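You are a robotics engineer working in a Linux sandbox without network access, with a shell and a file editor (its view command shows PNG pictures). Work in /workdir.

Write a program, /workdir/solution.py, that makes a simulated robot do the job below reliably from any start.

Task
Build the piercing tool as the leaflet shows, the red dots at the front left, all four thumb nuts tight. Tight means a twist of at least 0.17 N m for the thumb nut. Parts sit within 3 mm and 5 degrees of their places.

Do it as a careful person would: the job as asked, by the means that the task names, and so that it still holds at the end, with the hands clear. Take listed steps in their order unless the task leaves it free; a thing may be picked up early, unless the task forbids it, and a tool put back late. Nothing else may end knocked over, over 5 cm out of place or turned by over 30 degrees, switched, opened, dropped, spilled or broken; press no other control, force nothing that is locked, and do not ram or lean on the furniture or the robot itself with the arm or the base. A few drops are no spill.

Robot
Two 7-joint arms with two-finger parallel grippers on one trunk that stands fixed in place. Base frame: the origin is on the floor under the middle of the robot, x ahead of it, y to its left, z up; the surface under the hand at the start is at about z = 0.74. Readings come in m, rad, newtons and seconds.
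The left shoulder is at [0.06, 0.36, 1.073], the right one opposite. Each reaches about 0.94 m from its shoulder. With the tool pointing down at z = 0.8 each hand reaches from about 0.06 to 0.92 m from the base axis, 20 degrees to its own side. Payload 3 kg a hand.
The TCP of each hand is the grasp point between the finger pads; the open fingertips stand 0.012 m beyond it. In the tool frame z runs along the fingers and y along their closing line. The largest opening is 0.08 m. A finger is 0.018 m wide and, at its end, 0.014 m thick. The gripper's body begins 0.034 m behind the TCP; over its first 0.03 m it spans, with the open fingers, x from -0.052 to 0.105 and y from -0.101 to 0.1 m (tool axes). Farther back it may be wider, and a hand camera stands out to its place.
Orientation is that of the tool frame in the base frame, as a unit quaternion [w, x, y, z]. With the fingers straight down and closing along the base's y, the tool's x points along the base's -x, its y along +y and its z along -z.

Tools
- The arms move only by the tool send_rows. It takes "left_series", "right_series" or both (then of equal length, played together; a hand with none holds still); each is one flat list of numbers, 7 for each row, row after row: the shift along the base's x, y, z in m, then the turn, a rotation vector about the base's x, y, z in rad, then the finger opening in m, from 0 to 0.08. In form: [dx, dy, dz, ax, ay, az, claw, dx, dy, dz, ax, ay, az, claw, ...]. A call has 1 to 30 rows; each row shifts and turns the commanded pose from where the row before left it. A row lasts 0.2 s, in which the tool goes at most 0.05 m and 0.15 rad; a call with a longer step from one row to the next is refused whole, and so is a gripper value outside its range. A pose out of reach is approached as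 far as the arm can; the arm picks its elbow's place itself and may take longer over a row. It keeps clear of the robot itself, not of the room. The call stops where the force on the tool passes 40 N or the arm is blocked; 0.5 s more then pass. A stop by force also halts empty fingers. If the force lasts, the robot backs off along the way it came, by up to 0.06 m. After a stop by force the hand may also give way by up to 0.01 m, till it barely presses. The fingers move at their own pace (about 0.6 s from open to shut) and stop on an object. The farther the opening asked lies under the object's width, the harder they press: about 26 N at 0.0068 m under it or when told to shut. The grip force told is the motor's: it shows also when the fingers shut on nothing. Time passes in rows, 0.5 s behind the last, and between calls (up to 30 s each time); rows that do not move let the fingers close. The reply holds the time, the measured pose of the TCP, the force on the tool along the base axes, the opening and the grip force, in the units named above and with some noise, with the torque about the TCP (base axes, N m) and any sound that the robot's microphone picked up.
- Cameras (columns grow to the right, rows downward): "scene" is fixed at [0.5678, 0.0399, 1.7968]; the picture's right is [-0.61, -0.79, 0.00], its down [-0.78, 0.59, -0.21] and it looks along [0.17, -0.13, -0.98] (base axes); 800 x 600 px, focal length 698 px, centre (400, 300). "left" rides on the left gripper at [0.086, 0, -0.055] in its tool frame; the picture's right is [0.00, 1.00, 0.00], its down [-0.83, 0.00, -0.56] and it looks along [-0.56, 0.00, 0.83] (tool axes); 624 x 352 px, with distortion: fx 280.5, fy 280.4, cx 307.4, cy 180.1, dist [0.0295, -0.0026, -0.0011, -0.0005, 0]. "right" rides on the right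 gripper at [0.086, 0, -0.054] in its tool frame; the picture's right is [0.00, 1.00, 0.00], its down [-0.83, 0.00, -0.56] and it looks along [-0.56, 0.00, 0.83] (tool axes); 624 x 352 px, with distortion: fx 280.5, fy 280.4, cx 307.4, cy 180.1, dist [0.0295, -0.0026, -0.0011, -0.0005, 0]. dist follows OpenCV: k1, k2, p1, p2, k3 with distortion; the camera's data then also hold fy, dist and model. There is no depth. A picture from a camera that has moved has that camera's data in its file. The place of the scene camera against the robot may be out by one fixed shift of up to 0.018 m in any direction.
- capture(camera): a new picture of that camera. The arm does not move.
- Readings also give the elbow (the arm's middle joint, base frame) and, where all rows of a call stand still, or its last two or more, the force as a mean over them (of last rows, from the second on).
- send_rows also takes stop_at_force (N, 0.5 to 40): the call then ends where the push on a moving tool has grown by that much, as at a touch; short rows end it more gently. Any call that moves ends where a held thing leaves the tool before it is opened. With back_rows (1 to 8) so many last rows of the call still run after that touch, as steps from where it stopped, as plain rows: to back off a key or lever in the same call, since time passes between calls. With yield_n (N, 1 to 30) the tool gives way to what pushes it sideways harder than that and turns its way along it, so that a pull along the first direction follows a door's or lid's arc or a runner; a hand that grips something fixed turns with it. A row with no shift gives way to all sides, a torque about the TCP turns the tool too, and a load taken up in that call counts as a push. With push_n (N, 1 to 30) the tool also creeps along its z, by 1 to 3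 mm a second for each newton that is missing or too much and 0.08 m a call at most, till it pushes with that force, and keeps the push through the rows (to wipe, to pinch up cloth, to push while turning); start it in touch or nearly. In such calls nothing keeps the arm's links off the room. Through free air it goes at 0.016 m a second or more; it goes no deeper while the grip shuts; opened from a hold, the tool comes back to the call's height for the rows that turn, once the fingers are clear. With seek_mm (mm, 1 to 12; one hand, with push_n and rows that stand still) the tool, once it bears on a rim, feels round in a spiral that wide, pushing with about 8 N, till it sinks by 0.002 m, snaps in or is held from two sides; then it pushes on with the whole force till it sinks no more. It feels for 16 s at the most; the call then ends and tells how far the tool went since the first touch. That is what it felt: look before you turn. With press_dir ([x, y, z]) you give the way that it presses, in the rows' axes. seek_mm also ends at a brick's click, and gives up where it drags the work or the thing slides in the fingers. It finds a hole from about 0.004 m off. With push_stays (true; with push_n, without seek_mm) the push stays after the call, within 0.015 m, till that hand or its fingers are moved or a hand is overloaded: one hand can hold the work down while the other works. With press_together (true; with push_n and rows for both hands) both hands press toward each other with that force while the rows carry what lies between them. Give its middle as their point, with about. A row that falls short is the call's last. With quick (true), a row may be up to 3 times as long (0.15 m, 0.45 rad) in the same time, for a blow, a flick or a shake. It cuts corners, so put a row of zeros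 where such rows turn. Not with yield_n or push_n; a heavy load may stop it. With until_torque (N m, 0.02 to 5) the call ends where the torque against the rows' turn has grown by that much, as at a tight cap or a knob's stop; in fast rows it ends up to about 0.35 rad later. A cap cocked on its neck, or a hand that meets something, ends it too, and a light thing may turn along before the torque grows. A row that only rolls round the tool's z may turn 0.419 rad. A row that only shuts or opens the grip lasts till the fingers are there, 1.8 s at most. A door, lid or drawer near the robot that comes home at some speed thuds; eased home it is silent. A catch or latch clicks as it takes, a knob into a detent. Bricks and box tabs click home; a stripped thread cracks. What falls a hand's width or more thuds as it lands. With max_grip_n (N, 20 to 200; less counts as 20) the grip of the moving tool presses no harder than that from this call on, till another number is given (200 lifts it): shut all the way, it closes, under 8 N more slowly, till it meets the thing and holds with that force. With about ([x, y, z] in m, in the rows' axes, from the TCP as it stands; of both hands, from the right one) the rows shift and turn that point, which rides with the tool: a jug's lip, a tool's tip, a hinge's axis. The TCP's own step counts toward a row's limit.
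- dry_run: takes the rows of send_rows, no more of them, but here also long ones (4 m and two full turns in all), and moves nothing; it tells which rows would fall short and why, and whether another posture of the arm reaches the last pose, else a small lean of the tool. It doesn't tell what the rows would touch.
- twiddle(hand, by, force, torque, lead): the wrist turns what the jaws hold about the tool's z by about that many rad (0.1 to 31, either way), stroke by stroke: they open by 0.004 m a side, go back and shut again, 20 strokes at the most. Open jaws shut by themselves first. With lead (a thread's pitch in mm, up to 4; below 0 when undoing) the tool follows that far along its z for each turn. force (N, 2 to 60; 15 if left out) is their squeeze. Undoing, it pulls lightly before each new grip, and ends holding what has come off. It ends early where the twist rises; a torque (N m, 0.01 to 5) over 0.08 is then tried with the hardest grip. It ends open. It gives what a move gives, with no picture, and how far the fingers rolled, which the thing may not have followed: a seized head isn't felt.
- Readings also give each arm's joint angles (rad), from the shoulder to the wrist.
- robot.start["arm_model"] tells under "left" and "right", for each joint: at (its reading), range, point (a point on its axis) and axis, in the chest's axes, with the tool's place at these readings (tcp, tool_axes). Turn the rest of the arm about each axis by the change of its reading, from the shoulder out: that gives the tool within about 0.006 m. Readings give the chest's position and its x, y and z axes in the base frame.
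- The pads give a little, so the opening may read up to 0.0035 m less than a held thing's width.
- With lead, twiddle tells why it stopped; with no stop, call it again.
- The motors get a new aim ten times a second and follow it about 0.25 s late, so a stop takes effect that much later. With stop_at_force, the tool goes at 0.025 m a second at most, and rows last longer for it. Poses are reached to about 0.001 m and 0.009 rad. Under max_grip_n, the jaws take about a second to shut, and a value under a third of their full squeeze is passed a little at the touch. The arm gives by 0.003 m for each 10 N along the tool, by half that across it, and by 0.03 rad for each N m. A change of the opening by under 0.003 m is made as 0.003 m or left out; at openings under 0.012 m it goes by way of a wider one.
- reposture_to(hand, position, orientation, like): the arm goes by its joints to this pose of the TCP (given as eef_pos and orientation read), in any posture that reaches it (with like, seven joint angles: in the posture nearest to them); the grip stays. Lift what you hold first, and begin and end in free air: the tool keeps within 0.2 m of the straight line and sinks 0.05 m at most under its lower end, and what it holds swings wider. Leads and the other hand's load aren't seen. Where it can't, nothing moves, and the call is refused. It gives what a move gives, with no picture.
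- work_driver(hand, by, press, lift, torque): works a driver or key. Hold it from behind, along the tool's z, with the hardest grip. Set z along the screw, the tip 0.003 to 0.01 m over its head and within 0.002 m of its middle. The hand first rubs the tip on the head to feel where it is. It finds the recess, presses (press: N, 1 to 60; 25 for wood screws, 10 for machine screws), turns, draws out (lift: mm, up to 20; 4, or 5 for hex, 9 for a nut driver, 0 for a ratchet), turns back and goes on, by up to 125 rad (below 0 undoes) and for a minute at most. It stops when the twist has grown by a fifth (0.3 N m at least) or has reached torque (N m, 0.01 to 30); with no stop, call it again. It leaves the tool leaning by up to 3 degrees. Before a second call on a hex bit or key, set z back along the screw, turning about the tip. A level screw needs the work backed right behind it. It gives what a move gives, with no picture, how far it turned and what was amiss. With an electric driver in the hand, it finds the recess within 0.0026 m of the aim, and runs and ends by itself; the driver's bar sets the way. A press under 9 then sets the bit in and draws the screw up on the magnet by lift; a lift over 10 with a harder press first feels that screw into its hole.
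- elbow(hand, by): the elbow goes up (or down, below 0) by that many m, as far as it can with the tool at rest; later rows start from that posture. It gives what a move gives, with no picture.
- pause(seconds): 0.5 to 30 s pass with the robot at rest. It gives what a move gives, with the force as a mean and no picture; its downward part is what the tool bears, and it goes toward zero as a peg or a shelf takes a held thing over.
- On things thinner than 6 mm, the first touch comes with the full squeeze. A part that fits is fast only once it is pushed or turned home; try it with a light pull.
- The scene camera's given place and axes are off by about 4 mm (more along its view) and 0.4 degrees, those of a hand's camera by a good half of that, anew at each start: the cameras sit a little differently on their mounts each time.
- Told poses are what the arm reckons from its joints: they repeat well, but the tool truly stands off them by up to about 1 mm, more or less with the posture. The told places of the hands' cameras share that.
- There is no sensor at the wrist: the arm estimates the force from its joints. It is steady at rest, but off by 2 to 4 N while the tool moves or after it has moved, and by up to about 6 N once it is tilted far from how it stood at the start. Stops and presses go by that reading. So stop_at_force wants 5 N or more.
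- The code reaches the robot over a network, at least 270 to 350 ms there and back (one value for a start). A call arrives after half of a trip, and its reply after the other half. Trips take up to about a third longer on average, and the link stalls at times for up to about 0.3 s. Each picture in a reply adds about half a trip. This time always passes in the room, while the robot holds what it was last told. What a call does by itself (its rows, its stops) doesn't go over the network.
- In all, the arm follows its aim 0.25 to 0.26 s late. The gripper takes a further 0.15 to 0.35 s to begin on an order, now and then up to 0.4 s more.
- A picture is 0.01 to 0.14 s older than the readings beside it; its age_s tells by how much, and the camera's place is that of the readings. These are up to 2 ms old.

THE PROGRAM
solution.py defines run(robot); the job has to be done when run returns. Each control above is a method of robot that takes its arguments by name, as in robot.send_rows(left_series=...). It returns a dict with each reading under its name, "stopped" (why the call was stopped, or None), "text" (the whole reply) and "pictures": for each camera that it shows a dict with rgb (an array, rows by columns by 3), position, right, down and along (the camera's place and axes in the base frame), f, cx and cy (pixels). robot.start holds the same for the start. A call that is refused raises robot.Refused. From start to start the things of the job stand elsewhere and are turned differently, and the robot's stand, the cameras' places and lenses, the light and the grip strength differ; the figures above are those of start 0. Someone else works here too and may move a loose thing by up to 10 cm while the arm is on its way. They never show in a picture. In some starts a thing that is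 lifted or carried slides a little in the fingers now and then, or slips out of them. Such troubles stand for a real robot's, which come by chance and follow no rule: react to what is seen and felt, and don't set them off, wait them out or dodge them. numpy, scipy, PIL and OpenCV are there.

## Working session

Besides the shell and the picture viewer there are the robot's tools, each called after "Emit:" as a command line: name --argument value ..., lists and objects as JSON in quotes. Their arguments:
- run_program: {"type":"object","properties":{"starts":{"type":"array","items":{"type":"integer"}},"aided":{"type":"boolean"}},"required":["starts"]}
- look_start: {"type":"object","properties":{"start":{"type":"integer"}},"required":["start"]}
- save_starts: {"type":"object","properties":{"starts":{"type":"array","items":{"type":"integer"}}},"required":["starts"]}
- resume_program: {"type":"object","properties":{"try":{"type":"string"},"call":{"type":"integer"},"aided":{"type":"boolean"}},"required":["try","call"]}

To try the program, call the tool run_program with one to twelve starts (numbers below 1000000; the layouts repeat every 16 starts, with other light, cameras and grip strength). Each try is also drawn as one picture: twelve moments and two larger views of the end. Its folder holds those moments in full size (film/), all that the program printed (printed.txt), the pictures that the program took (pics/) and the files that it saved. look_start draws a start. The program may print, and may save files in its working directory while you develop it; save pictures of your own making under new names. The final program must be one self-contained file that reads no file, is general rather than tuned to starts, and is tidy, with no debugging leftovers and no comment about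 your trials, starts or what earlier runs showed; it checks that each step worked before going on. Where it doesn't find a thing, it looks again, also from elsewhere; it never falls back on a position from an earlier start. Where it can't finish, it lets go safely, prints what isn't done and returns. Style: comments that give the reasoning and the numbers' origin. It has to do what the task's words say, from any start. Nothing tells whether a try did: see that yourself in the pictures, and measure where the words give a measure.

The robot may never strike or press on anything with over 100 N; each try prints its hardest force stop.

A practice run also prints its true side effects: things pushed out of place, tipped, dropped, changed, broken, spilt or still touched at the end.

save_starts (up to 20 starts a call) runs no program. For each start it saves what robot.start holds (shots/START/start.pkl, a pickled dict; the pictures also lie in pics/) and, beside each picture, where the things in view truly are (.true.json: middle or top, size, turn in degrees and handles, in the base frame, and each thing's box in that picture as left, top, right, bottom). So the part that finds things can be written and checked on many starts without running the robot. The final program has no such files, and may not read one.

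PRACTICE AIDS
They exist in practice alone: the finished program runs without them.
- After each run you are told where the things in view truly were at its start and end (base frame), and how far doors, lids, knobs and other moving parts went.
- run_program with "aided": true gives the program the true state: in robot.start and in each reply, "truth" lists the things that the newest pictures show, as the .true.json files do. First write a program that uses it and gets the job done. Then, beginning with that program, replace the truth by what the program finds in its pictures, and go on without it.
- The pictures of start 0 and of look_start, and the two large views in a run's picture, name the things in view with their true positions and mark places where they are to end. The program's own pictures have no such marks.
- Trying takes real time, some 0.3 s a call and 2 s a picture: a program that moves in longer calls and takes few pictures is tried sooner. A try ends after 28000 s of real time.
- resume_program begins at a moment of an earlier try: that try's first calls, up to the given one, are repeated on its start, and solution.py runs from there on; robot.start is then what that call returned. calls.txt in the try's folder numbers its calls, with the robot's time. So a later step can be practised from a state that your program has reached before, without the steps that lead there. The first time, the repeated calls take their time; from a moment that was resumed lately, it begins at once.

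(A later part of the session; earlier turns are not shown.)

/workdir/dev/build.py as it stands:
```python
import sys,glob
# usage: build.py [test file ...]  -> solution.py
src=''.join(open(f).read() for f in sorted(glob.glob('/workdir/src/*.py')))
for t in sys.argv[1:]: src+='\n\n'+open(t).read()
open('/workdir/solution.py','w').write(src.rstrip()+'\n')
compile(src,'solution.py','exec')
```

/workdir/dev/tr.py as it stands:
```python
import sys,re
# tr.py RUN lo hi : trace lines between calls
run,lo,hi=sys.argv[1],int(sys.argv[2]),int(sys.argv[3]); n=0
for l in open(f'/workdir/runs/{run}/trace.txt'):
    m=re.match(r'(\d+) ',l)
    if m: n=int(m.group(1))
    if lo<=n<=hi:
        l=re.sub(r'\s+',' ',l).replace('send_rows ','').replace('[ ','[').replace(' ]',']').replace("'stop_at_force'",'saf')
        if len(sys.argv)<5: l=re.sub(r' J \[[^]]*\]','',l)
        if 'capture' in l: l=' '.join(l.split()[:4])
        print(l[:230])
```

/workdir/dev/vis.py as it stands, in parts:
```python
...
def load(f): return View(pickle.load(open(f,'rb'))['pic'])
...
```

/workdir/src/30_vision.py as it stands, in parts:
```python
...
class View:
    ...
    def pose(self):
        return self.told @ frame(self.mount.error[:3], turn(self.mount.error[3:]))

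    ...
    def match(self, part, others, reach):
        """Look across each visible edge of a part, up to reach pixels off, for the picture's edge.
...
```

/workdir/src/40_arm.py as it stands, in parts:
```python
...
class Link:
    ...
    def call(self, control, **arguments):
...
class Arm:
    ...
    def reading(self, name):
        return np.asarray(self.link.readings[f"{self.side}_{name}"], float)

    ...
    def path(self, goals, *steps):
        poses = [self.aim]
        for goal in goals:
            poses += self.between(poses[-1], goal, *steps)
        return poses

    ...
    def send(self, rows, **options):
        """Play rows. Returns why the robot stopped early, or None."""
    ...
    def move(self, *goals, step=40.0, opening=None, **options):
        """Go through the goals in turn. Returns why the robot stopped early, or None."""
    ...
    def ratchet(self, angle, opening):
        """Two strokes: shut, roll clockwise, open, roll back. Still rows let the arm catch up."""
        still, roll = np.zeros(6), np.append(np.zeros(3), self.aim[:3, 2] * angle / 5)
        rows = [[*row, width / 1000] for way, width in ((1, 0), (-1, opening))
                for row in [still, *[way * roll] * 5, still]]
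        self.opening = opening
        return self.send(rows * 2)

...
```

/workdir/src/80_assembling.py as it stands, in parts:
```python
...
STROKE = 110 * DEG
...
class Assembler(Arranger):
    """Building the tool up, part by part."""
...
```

```bash
cd /workdir && grep -n "SETBACK" runs/041_start67/trace.txt; awk '/# tighten/{c++} c>=1 && c<=2' runs/041_start67/trace.txt | grep -n "twiddle\|tighten\|seen\|SETB" | cut -c1-330; for s in 64 65 66 68 70 71; do echo $s; grep -A0 "twiddle" runs/041_start$s/trace.txt | sed 's/.*-> //' | cut -c1-260 | sed 's/J \[[^]]*\]//' | awk '{$1=$1};1' | cut -c1-200| head -4; done
```

```text
664:# SETBACK the lower left thumb nut does not get tight
838:# SETBACK the left arm did not get to its goal (stopped in row 4 (left hand): the held thing left the tool; the commanded pose is now the measured one)
1:# tighten ['lower left thumb nut'] real 781
26:423 818.6 twiddle r 1 [0. 0. 0.] 0.0 {'by': 0.7, 'torque': 0.18} -> [703.6  11.3 822. ] F [1.4, 0.3, 0.5] w 37.8 0.1 J [ 0.3  0.9  0.2  1.3 -0.2  0.9 -1.2]  {'fingers rolled': 0.698, 'strokes': 1}
29:426 836.2 twiddle r 1 [0. 0. 0.] 0.0 {'by': 0.7, 'torque': 0.18} -> [703.5  12.1 822.3] F [0.8, -0.8, 0.2] w 37.8 0.1 J [ 0.3  0.9  0.3  1.3 -0.3  0.9 -1.1]  {'fingers rolled': 0.698, 'strokes': 1}
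32:429 854.3 twiddle r 1 [0. 0. 0.] 0.0 {'by': 0.7, 'torque': 0.18} -> [703.4  11.9 822. ] F [1.4, 0.6, -0.1] w 37.8 0.2 J [ 0.3  0.9  0.3  1.3 -0.3  0.9 -1.1]  {'fingers rolled': 0.698, 'strokes': 1}
35:432 872.1 twiddle r 1 [0. 0. 0.] 0.0 {'by': 0.7, 'torque': 0.18} -> [703.4  12.  822. ] F [1.0, 0.6, 0.0] w 37.8 0.0 J [ 0.3  0.9  0.3  1.3 -0.3  0.9 -1.1]  {'fingers rolled': 0.698, 'strokes': 1}
38:435 890.5 twiddle r 1 [0. 0. 0.] 0.0 {'by': 0.7, 'torque': 0.18} -> [703.5  11.6 822. ] F [-0.1, 0.4, 0.2] w 37.8 0.0 J [ 0.3  0.9  0.3  1.3 -0.3  0.9 -1.1]  {'fingers rolled': 0.698, 'strokes': 1}
41:438 908.6 twiddle r 1 [0. 0. 0.] 0.0 {'by': 0.7, 'torque': 0.18} -> [703.5  11.9 821.9] F [1.7, 0.1, 0.4] w 37.8 0.1 J [ 0.3  0.9  0.3  1.3 -0.3  0.9 -1.1]  {'fingers rolled': 0.698, 'strokes': 1}
44:441 926.5 twiddle r 1 [0. 0. 0.] 0.0 {'by': 0.7, 'torque': 0.18} -> [703.5  11.8 822. ] F [0.4, -0.9, -0.2] w 37.8 0.1 J [ 0.3  0.9  0.3  1.3 -0.3  0.9 -1.1]  {'fingers rolled': 0.698, 'strokes': 1}
45:# SETBACK the lower left thumb nut does not get tight
102:# tighten ['lower left thumb nut'] real 1183
126:518 1133.4 twiddle l 1 [0. 0. 0.] 0.0 {'by': 0.7, 'torque': 0.18} -> [702.5  12.4 821. ] F [-2.3, 0.8, 0.5] w 38.2 0.0 J [ 0.4  0.9  0.1  1.4 -0.1  0.9 -0.1] the twist at the wrist rose to the torque asked for {'fingers rolled': 0.035, 'strokes': 2}
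130:# seen_height ['left', 'lower left thumb nut', '', ''] real 1312
133:#   seen 0.17083977851314103
166:# seen_height ['right', 'lower right thumb nut', '', ''] real 1343
169:#   seen 7.022391572074525
64
[703.2 10.9 822.4] F [-1.1, 0.1, 0.1] w 38.0 0.0 the twist at the wrist rose to the torque asked for {'fingers rolled': 0.244, 'strokes': 2}
--
[699.5 -92.3 821.4] F [0.2, -2.3, -0.2] w 37.0 0.1 the twist at the wrist rose to the torque asked for {'fingers rolled': 0.035, 'strokes': 2}
--
65
[704.5 23.1 821.6] F [0.3, -1.1, 0.9] w 38.1 0.0 the twist at the wrist rose to the torque asked for {'fingers rolled': 0.489, 'strokes': 2}
--
[707.1 -80.6 821.5] F [-1.2, -0.1, 0.7] w 37.8 0.1 {'fingers rolled': 0.698, 'strokes': 2}
--
66
[722.2 37.6 821.5] F [-0.7, 0.5, 1.1] w 38.2 0.0 the twist at the wrist rose to the torque asked for {'fingers rolled': 0.244, 'strokes': 2}
--
[719.7 -66.2 822.1] F [-0.7, 0.4, 0.4] w 37.4 0.1 {'fingers rolled': 0.698, 'strokes': 2}
--
68
[679.9 2.2 821. ] F [-0.1, -0.8, 1.3] w 38.1 0.1 the twist at the wrist rose to the torque asked for {'fingers rolled': 0.244, 'strokes': 2}
--
[ 684.1 -101.5 821.4] F [-0.2, -1.0, 1.8] w 38.1 0.0 the twist at the wrist rose to the torque asked for {'fingers rolled': 0.157, 'strokes': 2}
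70
[694.8 6.5 822.1] F [1.3, 2.1, -0.1] w 38.0 0.0 the twist at the wrist rose to the torque asked for {'fingers rolled': 0.017, 'strokes': 2}
--
[697.3 -97.8 821.4] F [2.2, 2.8, -1.5] w 38.0 0.1 the twist at the wrist rose to the torque asked for {'fingers rolled': 0.035, 'strokes': 2}
--
71
[704.8 11. 821. ] F [-0.3, -0.5, -0.6] w 37.8 0.1 the twist at the wrist rose to the torque asked for {'fingers rolled': 0.017, 'strokes': 2}
--
[700.7 -92.4 821.4] F [-1.6, -1.4, 0.9] w 38.2 0.1 the twist at the wrist rose to the torque asked for {'fingers rolled': 0.035, 'strokes': 2}
```

```bash
cd /workdir && python3 dev/tr.py 041_start67 392 450 | grep -v support | cut -c1-170
```

```text
392 696.2 r 1 [0.82 -0.26 -1.41] 0.0 -> [704.2 11. 833.5] F [-0.1, -1.0, -0.2] w 24.1 29.1 
393 697.9 r 4 [0. 0. -7.5] 0.0 {saf: 6} -> [704.2 11.8 828.9] F [1.3, 0.1, 4.5] w 23.9 29.4 
394 698.9 r 1 [0. 0. -1.] 0.0 -> [704.2 11.8 828.9] F [0.5, -0.3, 6.1] w 23.9 29.0 
395 706.9 r 28 [0. 0. 0.] 32.0 -> [703.9 10.7 824.4] F [2.3, -0.3, 0.8] w 31.9 0.0 
396 708.2 r 1 [0. 0. 0.] 41.9 -> [704.4 10.8 824.8] F [1.9, -0.7, 0.2] w 41.9 0.0 
397 709.8 r 4 [0. 0. 25.] 41.9 -> [704.1 11. 849.8] F [2.1, -0.5, -0.7] w 41.9 0.0 
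# seen_height ['right', 'lower left thumb nut', '', ''] real 780 
398 709.8 capture r
# seen 6.899453822168198 
# tighten ['lower left thumb nut'] real 781 
399 711.6 r 2 [0. 0. 26.41] 41.9 -> [704.1 11.2 876.] F [1.9, 0.2, -0.3] w 41.9 0.0 
400 713.1 r 1 [-0.76 0.47 0.] 35.0 -> [704.1 11.3 876.1] F [1.9, 0.1, 0.1] w 34.9 0.0 
401 714.6 r 3 [0. 0. -30.] 35.0 -> [703.6 11.1 845.8] F [1.0, -1.5, 0.5] w 34.9 0.2 
402 716.4 r 5 [0. 0. -19.] 35.0 {saf: 10} -> [703.5 11.1 827.] F [0.8, -0.2, -0.5] w 34.9 0.1 
403 717.5 r 1 [0. 0. -0.03] 35.0 -> [703.5 11. 827.2] F [0.8, -0.3, -0.7] w 34.9 0.0 
404 725.8 r 28 [0. 0. 0.] 32.0 -> [703.3 11.4 826.9] F [0.5, 0.6, 0.8] w 31.9 0.0 
405 726.8 r 1 [0. 0. -0.76] 32.0 -> [703.6 10.9 827.] F [0.9, 0.8, 0.5] w 31.9 0.1 
406 735.1 r 28 [0. 0. 0.] 32.0 -> [703.7 11.6 826.1] F [0.9, -1.7, -0.2] w 31.9 0.0 
407 736.1 r 1 [0. 0. -0.76] 32.0 -> [703.5 11.8 825.3] F [1.2, -1.8, 0.3] w 31.9 0.1 
408 744.5 r 28 [0. 0. 0.] 32.0 -> [703.7 11.3 825.8] F [0.8, -0.3, -0.6] w 32.0 0.1 
409 745.6 r 1 [0. 0. -0.76] 32.0 -> [703.5 11.4 824.9] F [0.8, -0.4, -0.2] w 32.0 0.1 
410 754.0 r 28 [0. 0. 0.] 32.0 -> [703.7 11.1 824.8] F [2.4, -0.3, -0.1] w 32.0 0.0 
411 755.0 r 1 [0. 0. -0.76] 32.0 -> [703.5 11.6 823.9] F [2.1, -0.8, 0.1] w 32.0 0.0 
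412 763.1 r 28 [0. 0. 0.] 32.0 -> [703.3 11.7 824.1] F [0.9, 0.8, -0.2] w 32.0 0.1 
413 764.1 r 1 [0. 0. -0.76] 32.0 -> [703.1 11.9 823.] F [0.5, 0.5, -0.3] w 32.0 0.0 
414 772.5 r 28 [0. 0. 0.] 32.0 -> [703.6 11.5 823.4] F [1.7, -1.0, -0.1] w 31.9 0.1 
415 773.6 r 1 [0. 0. -0.76] 32.0 -> [703.6 11.5 822.2] F [1.0, -0.6, 0.0] w 31.9 0.1 
416 781.8 r 28 [0. 0. 0.] 32.0 -> [703.5 11.2 822.3] F [0.8, 0.5, -1.0] w 31.7 0.0 
417 782.8 r 1 [0. 0. -0.76] 32.0 -> [703.7 11.3 821.4] F [0.7, 0.6, -0.8] w 31.7 0.0 
418 791.3 r 28 [0. 0. 0.] 32.0 -> [703.5 11. 821.3] F [0.7, 0.4, 1.0] w 31.9 0.0 
419 792.3 r 1 [0. 0. -0.12] 32.0 -> [703.4 11.1 821.4] F [0.8, 0.2, 1.1] w 31.9 0.0 
420 800.7 r 28 [0. 0. 0.] 32.0 -> [703.7 11.1 821.5] F [0.7, -0.4, 0.2] w 31.9 0.0 
421 801.8 r 1 [0. 0. 0.] 32.0 -> [703.6 11.3 821.5] F [0.7, -0.4, 0.2] w 31.9 0.0 
422 810.7 r 28 [0. 0. 0.] 32.0 -> [703.3 11.2 821.6] F [0.7, 0.8, 0.6] w 31.9 0.1 
423 818.6 twiddle r 1 [0. 0. 0.] 0.0 {'by': 0.7, 'torque': 0.18} -> [703.6 11.3 822.] F [1.4, 0.3, 0.5] w 37.8 0.1 {'fingers rolled': 0.698, 'strokes': 1} 
424 820.6 r 6 [-0.14 0.51 -0.2] 37.8 -> [703.4 12.2 822.1] F [0.3, -1.5, -0.2] w 37.8 0.2 
425 828.7 r 28 [0. 0. 0.] 32.0 -> [703.8 12.1 822.5] F [0.3, -0.7, 0.7] w 32.0 0.0 
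426 836.2 twiddle r 1 [0. 0. 0.] 0.0 {'by': 0.7, 'torque': 0.18} -> [703.5 12.1 822.3] F [0.8, -0.8, 0.2] w 37.8 0.1 {'fingers rolled': 0.698, 'strokes': 1} 
427 838.2 r 6 [-0.04 -0.29 -0.5] 37.8 -> [703.4 11.8 822.] F [1.3, -0.5, 0.3] w 37.8 0.0 
428 846.5 r 28 [0. 0. 0.] 32.0 -> [703.4 11.9 822.2] F [0.3, 0.8, -0.1] w 32.0 0.1 
429 854.3 twiddle r 1 [0. 0. 0.] 0.0 {'by': 0.7, 'torque': 0.18} -> [703.4 11.9 822.] F [1.4, 0.6, -0.1] w 37.8 0.2 {'fingers rolled': 0.698, 'strokes': 1} 
430 856.3 r 6 [0.06 -0.09 -0.2] 37.8 -> [703.5 12.2 821.7] F [-0.2, 0.1, -0.1] w 37.8 0.1 
431 864.6 r 28 [0. 0. 0.] 32.0 -> [703.4 12.2 821.8] F [1.3, -0.5, -0.2] w 32.0 0.1 
432 872.1 twiddle r 1 [0. 0. 0.] 0.0 {'by': 0.7, 'torque': 0.18} -> [703.4 12. 822.] F [1.0, 0.6, 0.0] w 37.8 0.0 {'fingers rolled': 0.698, 'strokes': 1} 
433 874.2 r 6 [0.06 -0.19 -0.2] 37.8 -> [703.2 12.1 821.3] F [1.1, -0.3, -0.5] w 37.8 0.1 
434 882.7 r 28 [0. 0. 0.] 32.0 -> [703.9 11.7 821.5] F [1.9, -1.3, -0.2] w 32.2 0.0 
435 890.5 twiddle r 1 [0. 0. 0.] 0.0 {'by': 0.7, 'torque': 0.18} -> [703.5 11.6 822.] F [-0.1, 0.4, 0.2] w 37.8 0.0 {'fingers rolled': 0.698, 'strokes': 1} 
436 892.5 r 6 [-0.04 0.21 -0.2] 37.8 -> [703.6 11.7 821.9] F [0.3, -0.1, -0.1] w 37.8 0.1 
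437 900.8 r 28 [0. 0. 0.] 32.0 -> [703.7 12.1 822.1] F [1.5, -0.5, -0.5] w 32.0 0.0 
438 908.6 twiddle r 1 [0. 0. 0.] 0.0 {'by': 0.7, 'torque': 0.18} -> [703.5 11.9 821.9] F [1.7, 0.1, 0.4] w 37.8 0.1 {'fingers rolled': 0.698, 'strokes': 1} 
439 910.6 r 6 [-0.04 -0.09 -0.1] 37.8 -> [703.7 12. 822.2] F [1.9, -0.2, -0.7] w 37.8 0.0 
440 918.7 r 28 [0. 0. 0.] 32.0 -> [703.7 11.6 822.1] F [0.9, -0.6, -1.1] w 32.0 0.1 
441 926.5 twiddle r 1 [0. 0. 0.] 0.0 {'by': 0.7, 'torque': 0.18} -> [703.5 11.8 822.] F [0.4, -0.9, -0.2] w 37.8 0.1 {'fingers rolled': 0.698, 'strokes': 1} 
# SETBACK the lower left thumb nut does not get tight 
# let_go ['left'] real 1113 
442 928.7 l 1 [0. 0. 0.] 38.1 -> [401.1 450.2 1050.5] F [-0.4, -1.0, 1.5] w 38.0 0.1 
443 929.7 l 1 [0. 0. 0.] 38.1 -> [401.1 450.2 1050.6] F [-0.4, -1.0, 1.4] w 38.0 0.0 
# let_go ['right'] real 1115 
444 931.1 r 1 [0. 0. 0.] 47.8 -> [703.6 11.8 822.] F [0.4, -0.9, -0.1] w 47.9 0.0 
445 934.0 r 10 [0. 0. 78.] 47.8 -> [703.2 11.7 900.] F [1.0, -1.0, -1.3] w 47.9 0.1 
446 935.4 reposture_to l 1 [0. 0. 0.] 0.0 {'like': [0.127, -0.281, 0.155, 2.426, 0.051, 0.995, 0.248], 'position': [0.4012, 0.4502, 1.0506], 'orientation': [0.003, 0.0, 1
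447 939.5 r 16 [-303.6 -461.8 150.] 47.8 -> [399.5 -450.8 1048.7] F [1.3, 0.5, 0.1] w 47.9 0.0 
448 941.0 reposture_to r 1 [0. 0. 0.] 0.0 {'like': [0.089, -0.063, 0.087, 2.077, 0.005, 1.127, 0.175], 'position': [0.3995, -0.4508, 1.0487], 'orientation': [0.002, 0.004
# survey [] real 1122 
449 944.8 r 11 [231.57 408.62 -113.3] 80.0 -> [632.1 -43.7 936.1] F [2.2, 0.2, -0.5] w 79.7 0.1 
450 946.6 r 1 [-0.63 1.92 -0.2] 80.0 -> [630.9 -41.1 934.9] F [1.2, -0.4, 0.0] w 79.7 0.1 
```

```bash
cd /workdir && for d in runs/04[01]_* runs/033_* runs/03[01]_*; do python3 - $d <<'E'
import re,sys,os,numpy as np
f=sys.argv[1]+'/trace.txt'
if os.path.exists(f):
    G={'l':[],'r':[]}
    for l in open(f):
        m=re.match(r'\d+ [\d.]+ send_rows (\w) .* w ([\d.]+) ([\d.]+) J',l)
        if m and float(m.group(3))>10: G[m.group(1)].append(float(m.group(3)))
    print(sys.argv[1][5:],{k:np.median(v).round(1) for k,v in G.items() if v})
E
done; grep -h "twiddle" runs/0[23]*_start0/trace.txt | sed 's/J \[[^]]*\]//; s/1 \[0. 0. 0.\] 0.0//' | awk '{$1=$1};1' | cut -c1-220 | tail -12; cat runs/041_start67/calls.txt | sed -n 420,424p | cut -c1-200
```

```text
040_start61 {'l': np.float64(44.0), 'r': np.float64(44.2)}
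041_start64 {'l': np.float64(33.8), 'r': np.float64(33.9)}
041_start65 {'l': np.float64(32.8), 'r': np.float64(33.0)}
041_start66 {'l': np.float64(34.8), 'r': np.float64(35.0)}
041_start67 {'l': np.float64(28.9), 'r': np.float64(29.0)}
041_start68 {'l': np.float64(38.7), 'r': np.float64(39.0)}
041_start69 {'l': np.float64(25.0), 'r': np.float64(25.0)}
041_start70 {'l': np.float64(35.8), 'r': np.float64(36.0)}
041_start71 {'l': np.float64(34.7), 'r': np.float64(35.0)}
033_start33 {}
033_start35 {}
033_start36 {}
033_start37 {}
033_start38 {}
033_start39 {}
033_start40 {}
033_start41 {}
033_start42 {}
033_start43 {}
030_start0 {}
031_start0 {}
7 twiddle right {'hand': 'right', 'by': 1.95, 'force': 15, 'lead': 1.25, 'torque': 0.22} -> [699.2 5. 822.9] F [-0.3, -1.1, 1.0] w 38.1 {'fingers rolled': 1.955, 'strokes': 2}
10 twiddle right {'hand': 'right', 'by': 1.95, 'force': 15, 'lead': 1.25, 'torque': 0.22} -> [698.5 3.9 821.6] F [1.3, -1.1, 0.2] w 37.8 {'fingers rolled': 1.955, 'strokes': 3}
13 twiddle right {'hand': 'right', 'by': 1.95, 'force': 15, 'lead': 1.25, 'torque': 0.22} -> [699.4 4.8 822.1] F [-0.4, -1.3, 1.3] w 37.7 {'fingers rolled': 1.955, 'strokes': 3}
16 twiddle right {'hand': 'right', 'by': 1.95, 'force': 15, 'lead': 1.25, 'torque': 0.22} -> [698.4 4.2 821.4] F [-2.2, -4.0, -0.3] w 37.7 {'fingers rolled': 1.955, 'strokes': 3}
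19 twiddle right {'hand': 'right', 'by': 1.95, 'force': 15, 'lead': 1.25, 'torque': 0.22} -> [698.9 4.5 820.9] F [1.0, -0.8, 0.0] w 38.2 {'fingers rolled': 1.955, 'strokes': 3}
1 twiddle right {'hand': 'right', 'by': 1.2, 'force': 15, 'lead': 1.25, 'torque': 0.1} -> [699.2 5.1 822.3] F [1.1, -1.8, 0.4] w 37.8 the twist at the wrist rose to the torque asked for {'fingers rolled': 0.384, 'strokes
4 twiddle right {'hand': 'right', 'by': 1.2, 'force': 15, 'lead': 1.25, 'torque': 0.14} -> [699.4 4.8 822.3] F [0.3, -0.9, -0.3] w 37.8 the twist at the wrist rose to the torque asked for {'fingers rolled': 0.035, 'strok
7 twiddle right {'hand': 'right', 'by': 1.2, 'force': 15, 'lead': 1.25, 'torque': 0.17} -> [699.5 4.6 822.1] F [-0.6, -1.1, 0.8] w 36.8 the twist at the wrist rose to the torque asked for {'fingers rolled': 0.035, 'strok
10 twiddle right {'hand': 'right', 'by': 1.2, 'force': 15, 'lead': 1.25, 'torque': 0.19} -> [699.5 4.8 822.8] F [0.5, -1.5, -0.1] w 37.0 the twist at the wrist rose to the torque asked for {'fingers rolled': 0.035, 'stro
43 twiddle right {'hand': 'right', 'by': 0.7, 'force': 15, 'lead': 1.25, 'torque': 0.18} -> [ 698.7 -100.1 821.3] F [0.2, -0.6, 1.0] w 37.9 the twist at the wrist rose to the torque asked for {'fingers rolled': 0.297, 's
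86 twiddle right {'hand': 'right', 'by': 0.7, 'force': 15, 'lead': 1.25, 'torque': 0.18} -> [697.6 6.9 878.9] F [0.4, -0.2, 1.1] w 38.2 the twist at the wrist rose to the torque asked for {'fingers rolled': 0.035, 'strok
124 twiddle right {'hand': 'right', 'by': 0.7, 'force': 15, 'lead': 1.25, 'torque': 0.18} -> [697.7 -99.2 878. ] F [0.4, -0.6, 0.6] w 37.2 the twist at the wrist rose to the torque asked for {'fingers rolled': 0.244, 'st
420 800.7 s send_rows
421 801.8 s send_rows
422 810.7 s send_rows
423 818.6 s twiddle
424 820.6 s send_rows
```

```bash
cd /workdir && ls runs | head -60 | tr '\n' ' '; python3 - <<'E'
import pickle,glob
for f in sorted(glob.glob('/workdir/runs/030_start0/look_*.pkl'))[:1]:
    d=pickle.load(open(f,'rb')); print(d.keys())
E
grep -m3 "w 2[0-9]" runs/030_start0/trace.txt | cut -c1-200; cat runs/032_start33/trace.txt | grep -m2 "0.0 -> .* w 2[0-9]" | cut -c1-220;  cat runs/032_start34/trace.txt | grep -m2 " 0.0 -> .* w 1[0-9]" | cut -c1-220; grep -l "grip_force" runs/0*/printed.txt | head
```

```text
002_start0 003_start0 004_start0 005_start0 006_start0 007_start9 008_start0 009_start0 010_start17 010_start18 010_start19 010_start20 010_start21 010_start22 010_start23 010_start24 010_start25 010_start26 010_start27 010_start28 011_start4 012_start0 012_start2 013_start0 013_start2 014_start0 015_start0 016_start0 017_start0 018_start0 019_start0 020_start0 021_start0 022_start0 023_start0 024_start0 025_start0 026_start0 027_start0 028_start0 029_start0 030_start0 031_start0 032_start33 032_start34 032_start35 033_start33 033_start35 033_start36 033_start37 033_start38 033_start39 033_start40 033_start41 033_start42 033_start43 034_start48 034_start50 034_start55 034_start61 dict_keys(['n', 'side', 'pic', 'truth', 'tool', 'width', 'mount',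 'parts', 'load', 'grip', 'state'])
2 send_rows left 1 [0. 0. 0.] 24.0 {} -> [698.  -21.1 857.6] F [0.5, 1.5, 0.8] w 23.7  
3 send_rows left 4 [ 0.  0. 25.] 24.0 {} -> [697.9 -21.2 882.4] F [-0.2, 1.5, 0.6] w 23.7  
4 capture left 1 [0. 0. 0.] 0.0 {'camera': 'left'} -> [697.9 -21.2 882.4] F [-0.2, 1.5, 0.6] w 23.7  
runs/002_start0/printed.txt
runs/003_start0/printed.txt
runs/004_start0/printed.txt
```

```bash
cd /workdir && cat > dev/t_tq.py <<'E'
def run(robot):
    job=Assembler(robot)
    arm=min((job.left,job.right),key=lambda a:a.pose[2,3]); home=arm.pose; arm.opening=32
    def tq(): return arm.reading('ft_torque')
    def nut(r):
        return [(t['centre'],t['yaw']) for t in r.get('truth') or [] if t['name']=='thumb nut']
    for rep in range(2):
        arm.send([0]*6+[0.032]+[0]*6+[0.032]+[0]*6+[0.032]); print('open',tq())
        arm.send(([0]*7)*5); print('shut',tq(),arm.reading('grip_force'))
        for k in range(8):
            arm.send([0,0,0,0,0,-0.04,0]+[0]*21); print(' roll',k,tq()[2],end=';')
        print()
        arm.send(([0]*6+[0.032])*5); print('opened',tq())
        for k in range(4):
            arm.send([0,0,0,0,0,-0.04,0.032]+([0]*6+[0.032])*3); print(' free roll',k,tq()[2],end=';')
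        print()
        arm.aim=arm.pose; arm.move(home,opening=32)
    for force in (60,15):
      for t in (0.17,0.19,0.21,0.23,0.26,0.3):
        r=arm.link.call('twiddle',hand=arm.side,by=0.7,torque=t,force=force)
        print(force,t,r['stopped'],r['fingers rolled'],r['strokes'],r['time_s'])
        arm.aim=arm.pose; arm.move(home,opening=32)
E
python3 dev/build.py dev/t_common.py dev/t_tq.py
```

```text
(no output)
```

Emit:
resume_program --try "041_start67" --call 422 --aided true

```text
start 67: the program ran to its end; ended at 1007 s after 56 calls; force stops 0; side effects: none; picture: runs/042_start67/film.png
truly, at the start (base frame, m): bolster middle [0.786, -0.113, 0.796], turned -78.0 degrees; die plate middle [0.868, -0.35, 0.747], turned -73.0 degrees; small die button middle [0.803, 0.177, 0.751], turned -92.0 degrees; small punch middle [0.854, 0.165, 0.773], turned -87.0 degrees; medium die button middle [0.67, 0.033, 0.751], turned -70.0 degrees; medium punch middle [0.857, 0.115, 0.773], turned -87.0 degrees; large die button middle [0.764, 0.133, 0.751], turned -64.0 degrees; large punch middle [0.852, 0.215, 0.773], turned -87.0 degrees; spacer middle [0.698, 0.083, 0.746], turned -119.0 degrees; spacer middle [0.635, 0.098, 0.746], turned -98.0 degrees; stripper plate middle [0.715, -0.337, 0.745], turned -99.0 degrees; die spring middle [0.717, 0.246, 0.77], turned -94.0 degrees; die spring middle [0.782, 0.257, 0.77], turned -78.0 degrees; punch holder middle [0.695, -0.458, 0.761], turned 4.0 degrees; backing plate middle [0.603, -0.332, 0.75], turned -94.0 degrees; thumb nut middle [0.647, -0.021, 0.747], turned -64.0 degrees
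truly, at the end (base frame, m): bolster middle [0.702, -0.04, 0.796], turned -92.0 degrees; die plate middle [0.702, -0.04, 0.772], turned -92.0 degrees; small die button middle [0.702, -0.014, 0.776], turned -147.0 degrees; small punch middle [0.854, 0.165, 0.773], turned -87.0 degrees; medium die button middle [0.702, -0.039, 0.776], turned -101.0 degrees; medium punch middle [0.857, 0.115, 0.773], turned -87.0 degrees; large die button middle [0.701, -0.065, 0.776], turned -15.0 degrees; large punch middle [0.852, 0.215, 0.773], turned -87.0 degrees; spacer middle [0.7, -0.092, 0.785], turned 1.0 degrees; spacer middle [0.703, 0.012, 0.785], turned -98.0 degrees; stripper plate middle [0.702, -0.04, 0.796], turned -92.0 degrees; die spring middle [0.717, 0.246, 0.77], turned -94.0 degrees; die spring middle [0.782, 0.257, 0.77], turned -78.0 degrees; punch holder middle [0.695, -0.458, 0.761], turned 4.0 degrees; backing plate middle [0.603, -0.332, 0.75], turned -94.0 degrees; thumb nut middle [0.6, -0.171, 0.747], turned -87.0 degrees
open [-0.02  0.01 -0.09]
shut [ 0.09 -0.12 -0.1 ] 28.8
 roll 0 0.08; roll 1 0.1; roll 2 0.1; roll 3 0.02; roll 4 -0.03; roll 5 -0.01; roll 6 -0.04; roll 7 -0.06;
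opened [ 0.19  0.   -0.1 ]
 free roll 0 -0.07; free roll 1 -0.13; free roll 2 -0.18; free roll 3 -0.15;
open [ 0.08 -0.06 -0.17]
shut [ 0.15 -0.09 -0.11] 29.4
 roll 0 0.01; roll 1 0.16; roll 2 0.06; roll 3 0.05; roll 4 -0.07; roll 5 -0.12; roll 6 -0.11; roll 7 -0.1;
opened [ 0.24  0.13 -0.16]
 free roll 0 -0.1; free roll 1 0.01; free roll 2 -0.06; free roll 3 -0.04;
60 0.17 the twist at the wrist rose to the torque asked for 0.017 2 877.7
60 0.19 the twist at the wrist rose to the torque asked for 0.017 2 892.0
60 0.21 None 0.698 2 909.5
60 0.23 None 0.698 1 919.1
60 0.26 None 0.698 2 937.0
60 0.3 None 0.698 1 946.6
15 0.17 None 0.698 1 956.2
15 0.19 None 0.698 1 965.8
15 0.21 None 0.698 1 975.6
15 0.23 None 0.698 1 985.5
15 0.26 None 0.698 1 995.1
15 0.3 None 0.698 1 1005.0
```

```bash
cd /workdir && awk '/# tighten \[.upper left/{f=1} f' runs/041_start67/trace.txt | head -32 | sed 's/J \[[^]]*\]//' | awk '{$1=$1};1' | cut -c1-150
```

```text
# tighten ['upper left thumb nut'] real 1872
825 1794.3 send_rows r 1 [-0.35 -0.18 -6.4 ] 35.0 -> [703.4 11.8 904.5] F [0.8, 0.3, 0.7] w 34.9 0.0
826 1796.2 send_rows r 5 [ 0. 0. -19.] 35.0 {'stop_at_force': 10} -> [703. 11.9 885.5] F [0.8, -0.7, 0.7] w 34.9 0.0
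827 1797.2 send_rows r 1 [ 0. 0. -0.03] 35.0 -> [703.1 11.9 885.7] F [0.9, -0.8, 0.7] w 34.9 0.0
828 1805.4 send_rows r 28 [0. 0. 0.] 32.0 -> [703.7 11.4 885. ] F [0.3, -1.4, -0.5] w 31.9 0.1
829 1806.5 send_rows r 1 [ 0. 0. -0.76] 32.0 -> [703.7 11.6 883.9] F [-0.2, -0.6, 0.1] w 31.9 0.1
830 1814.5 send_rows r 28 [0. 0. 0.] 32.0 -> [703.6 12. 884. ] F [0.8, -1.2, 0.5] w 31.9 0.1
831 1815.5 send_rows r 1 [ 0. 0. -0.76] 32.0 -> [703.6 12.1 883.3] F [0.5, -1.6, 0.2] w 31.9 0.0
832 1823.8 send_rows r 28 [0. 0. 0.] 32.0 -> [704. 11.8 883.8] F [1.0, -0.5, -0.5] w 31.7 0.0
833 1824.8 send_rows r 1 [ 0. 0. -0.76] 32.0 -> [703.3 11.9 882.7] F [1.5, -0.9, 0.2] w 31.7 0.1
834 1833.0 send_rows r 28 [0. 0. 0.] 32.0 -> [703.8 11.7 883. ] F [0.6, -0.6, 0.3] w 31.9 0.1
835 1834.0 send_rows r 1 [ 0. 0. -0.76] 32.0 -> [703.8 12.1 881.8] F [0.5, -0.4, 0.1] w 31.9 0.1
836 1842.1 send_rows r 28 [0. 0. 0.] 32.0 -> [703.3 11.8 881.6] F [0.9, -0.7, 0.9] w 31.9 0.0
837 1843.1 send_rows r 1 [ 0. 0. -0.76] 32.0 -> [703.1 11.8 880.7] F [-0.4, -0.8, 1.5] w 31.9 0.2
838 1851.4 send_rows r 28 [0. 0. 0.] 32.0 -> [703.2 11.6 880.5] F [-0.1, 0.5, -0.2] w 31.9 0.1
839 1852.4 send_rows r 1 [ 0. 0. -0.76] 32.0 -> [703.2 11.7 880.7] F [-0.1, 0.5, -0.3] w 31.9 0.1
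840 1860.8 send_rows r 28 [0. 0. 0.] 32.0 -> [703.1 12.2 879.6] F [0.6, -1.1, 1.3] w 32.0 0.1
841 1861.9 send_rows r 1 [ 0. 0. -0.76] 32.0 -> [703.1 12.3 879.8] F [0.5, -1.1, 1.3] w 32.0 0.1
842 1870.5 send_rows r 28 [0. 0. 0.] 32.0 -> [703.3 11.9 879.6] F [0.3, -1.0, 0.6] w 32.0 0.0
843 1871.6 send_rows r 1 [ 0. 0. -0.12] 32.0 -> [703.4 12. 879.6] F [0.2, -0.9, 0.4] w 32.0 0.0
844 1879.6 send_rows r 28 [0. 0. 0.] 32.0 -> [704. 11.5 879. ] F [0.0, 0.0, 0.2] w 31.5 0.1
845 1880.7 send_rows r 1 [0. 0. 0.] 32.0 -> [703.9 11.8 879. ] F [-0.1, 0.1, 0.3] w 31.5 0.0
846 1889.1 send_rows r 28 [0. 0. 0.] 32.0 -> [703. 11.9 879.3] F [0.3, -1.3, 0.9] w 32.0 0.1
847 1901.3 twiddle r 1 [0. 0. 0.] 0.0 {'by': 0.7, 'torque': 0.18} -> [703.3 12.1 879.3] F [0.4, -0.7, 0.6] w 38.2 0.0 the twist at the wrist rose to t
848 1902.5 send_rows r 2 [-0.15 -0.28 0.5 ] 38.2 -> [703.2 10.8 879.2] F [0.8, 0.1, 0.0] w 38.2 0.0
849 1910.9 send_rows r 28 [0. 0. 0.] 32.0 -> [703.7 11.6 879.4] F [1.5, -0.2, 0.5] w 31.5 0.2
850 1912.6 send_rows r 4 [ 0. 0. 25.] 32.0 -> [702.6 11.8 904.1] F [0.2, -1.0, 0.1] w 31.5 0.2
# seen_height ['right', 'upper left thumb nut', '', ''] real 2093
851 1912.6 capture r 1 [0. 0. 0.] 0.0 -> [702.6 11.8 904.1] F [0.2, -1.0, 0.1] w 31.5 0.2
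# support thumb nut [0.7 0.95] [702.99 11.54 859.43]
# seen 0.42633315963564655
# install ['upper right thumb nut'] real 2093
```

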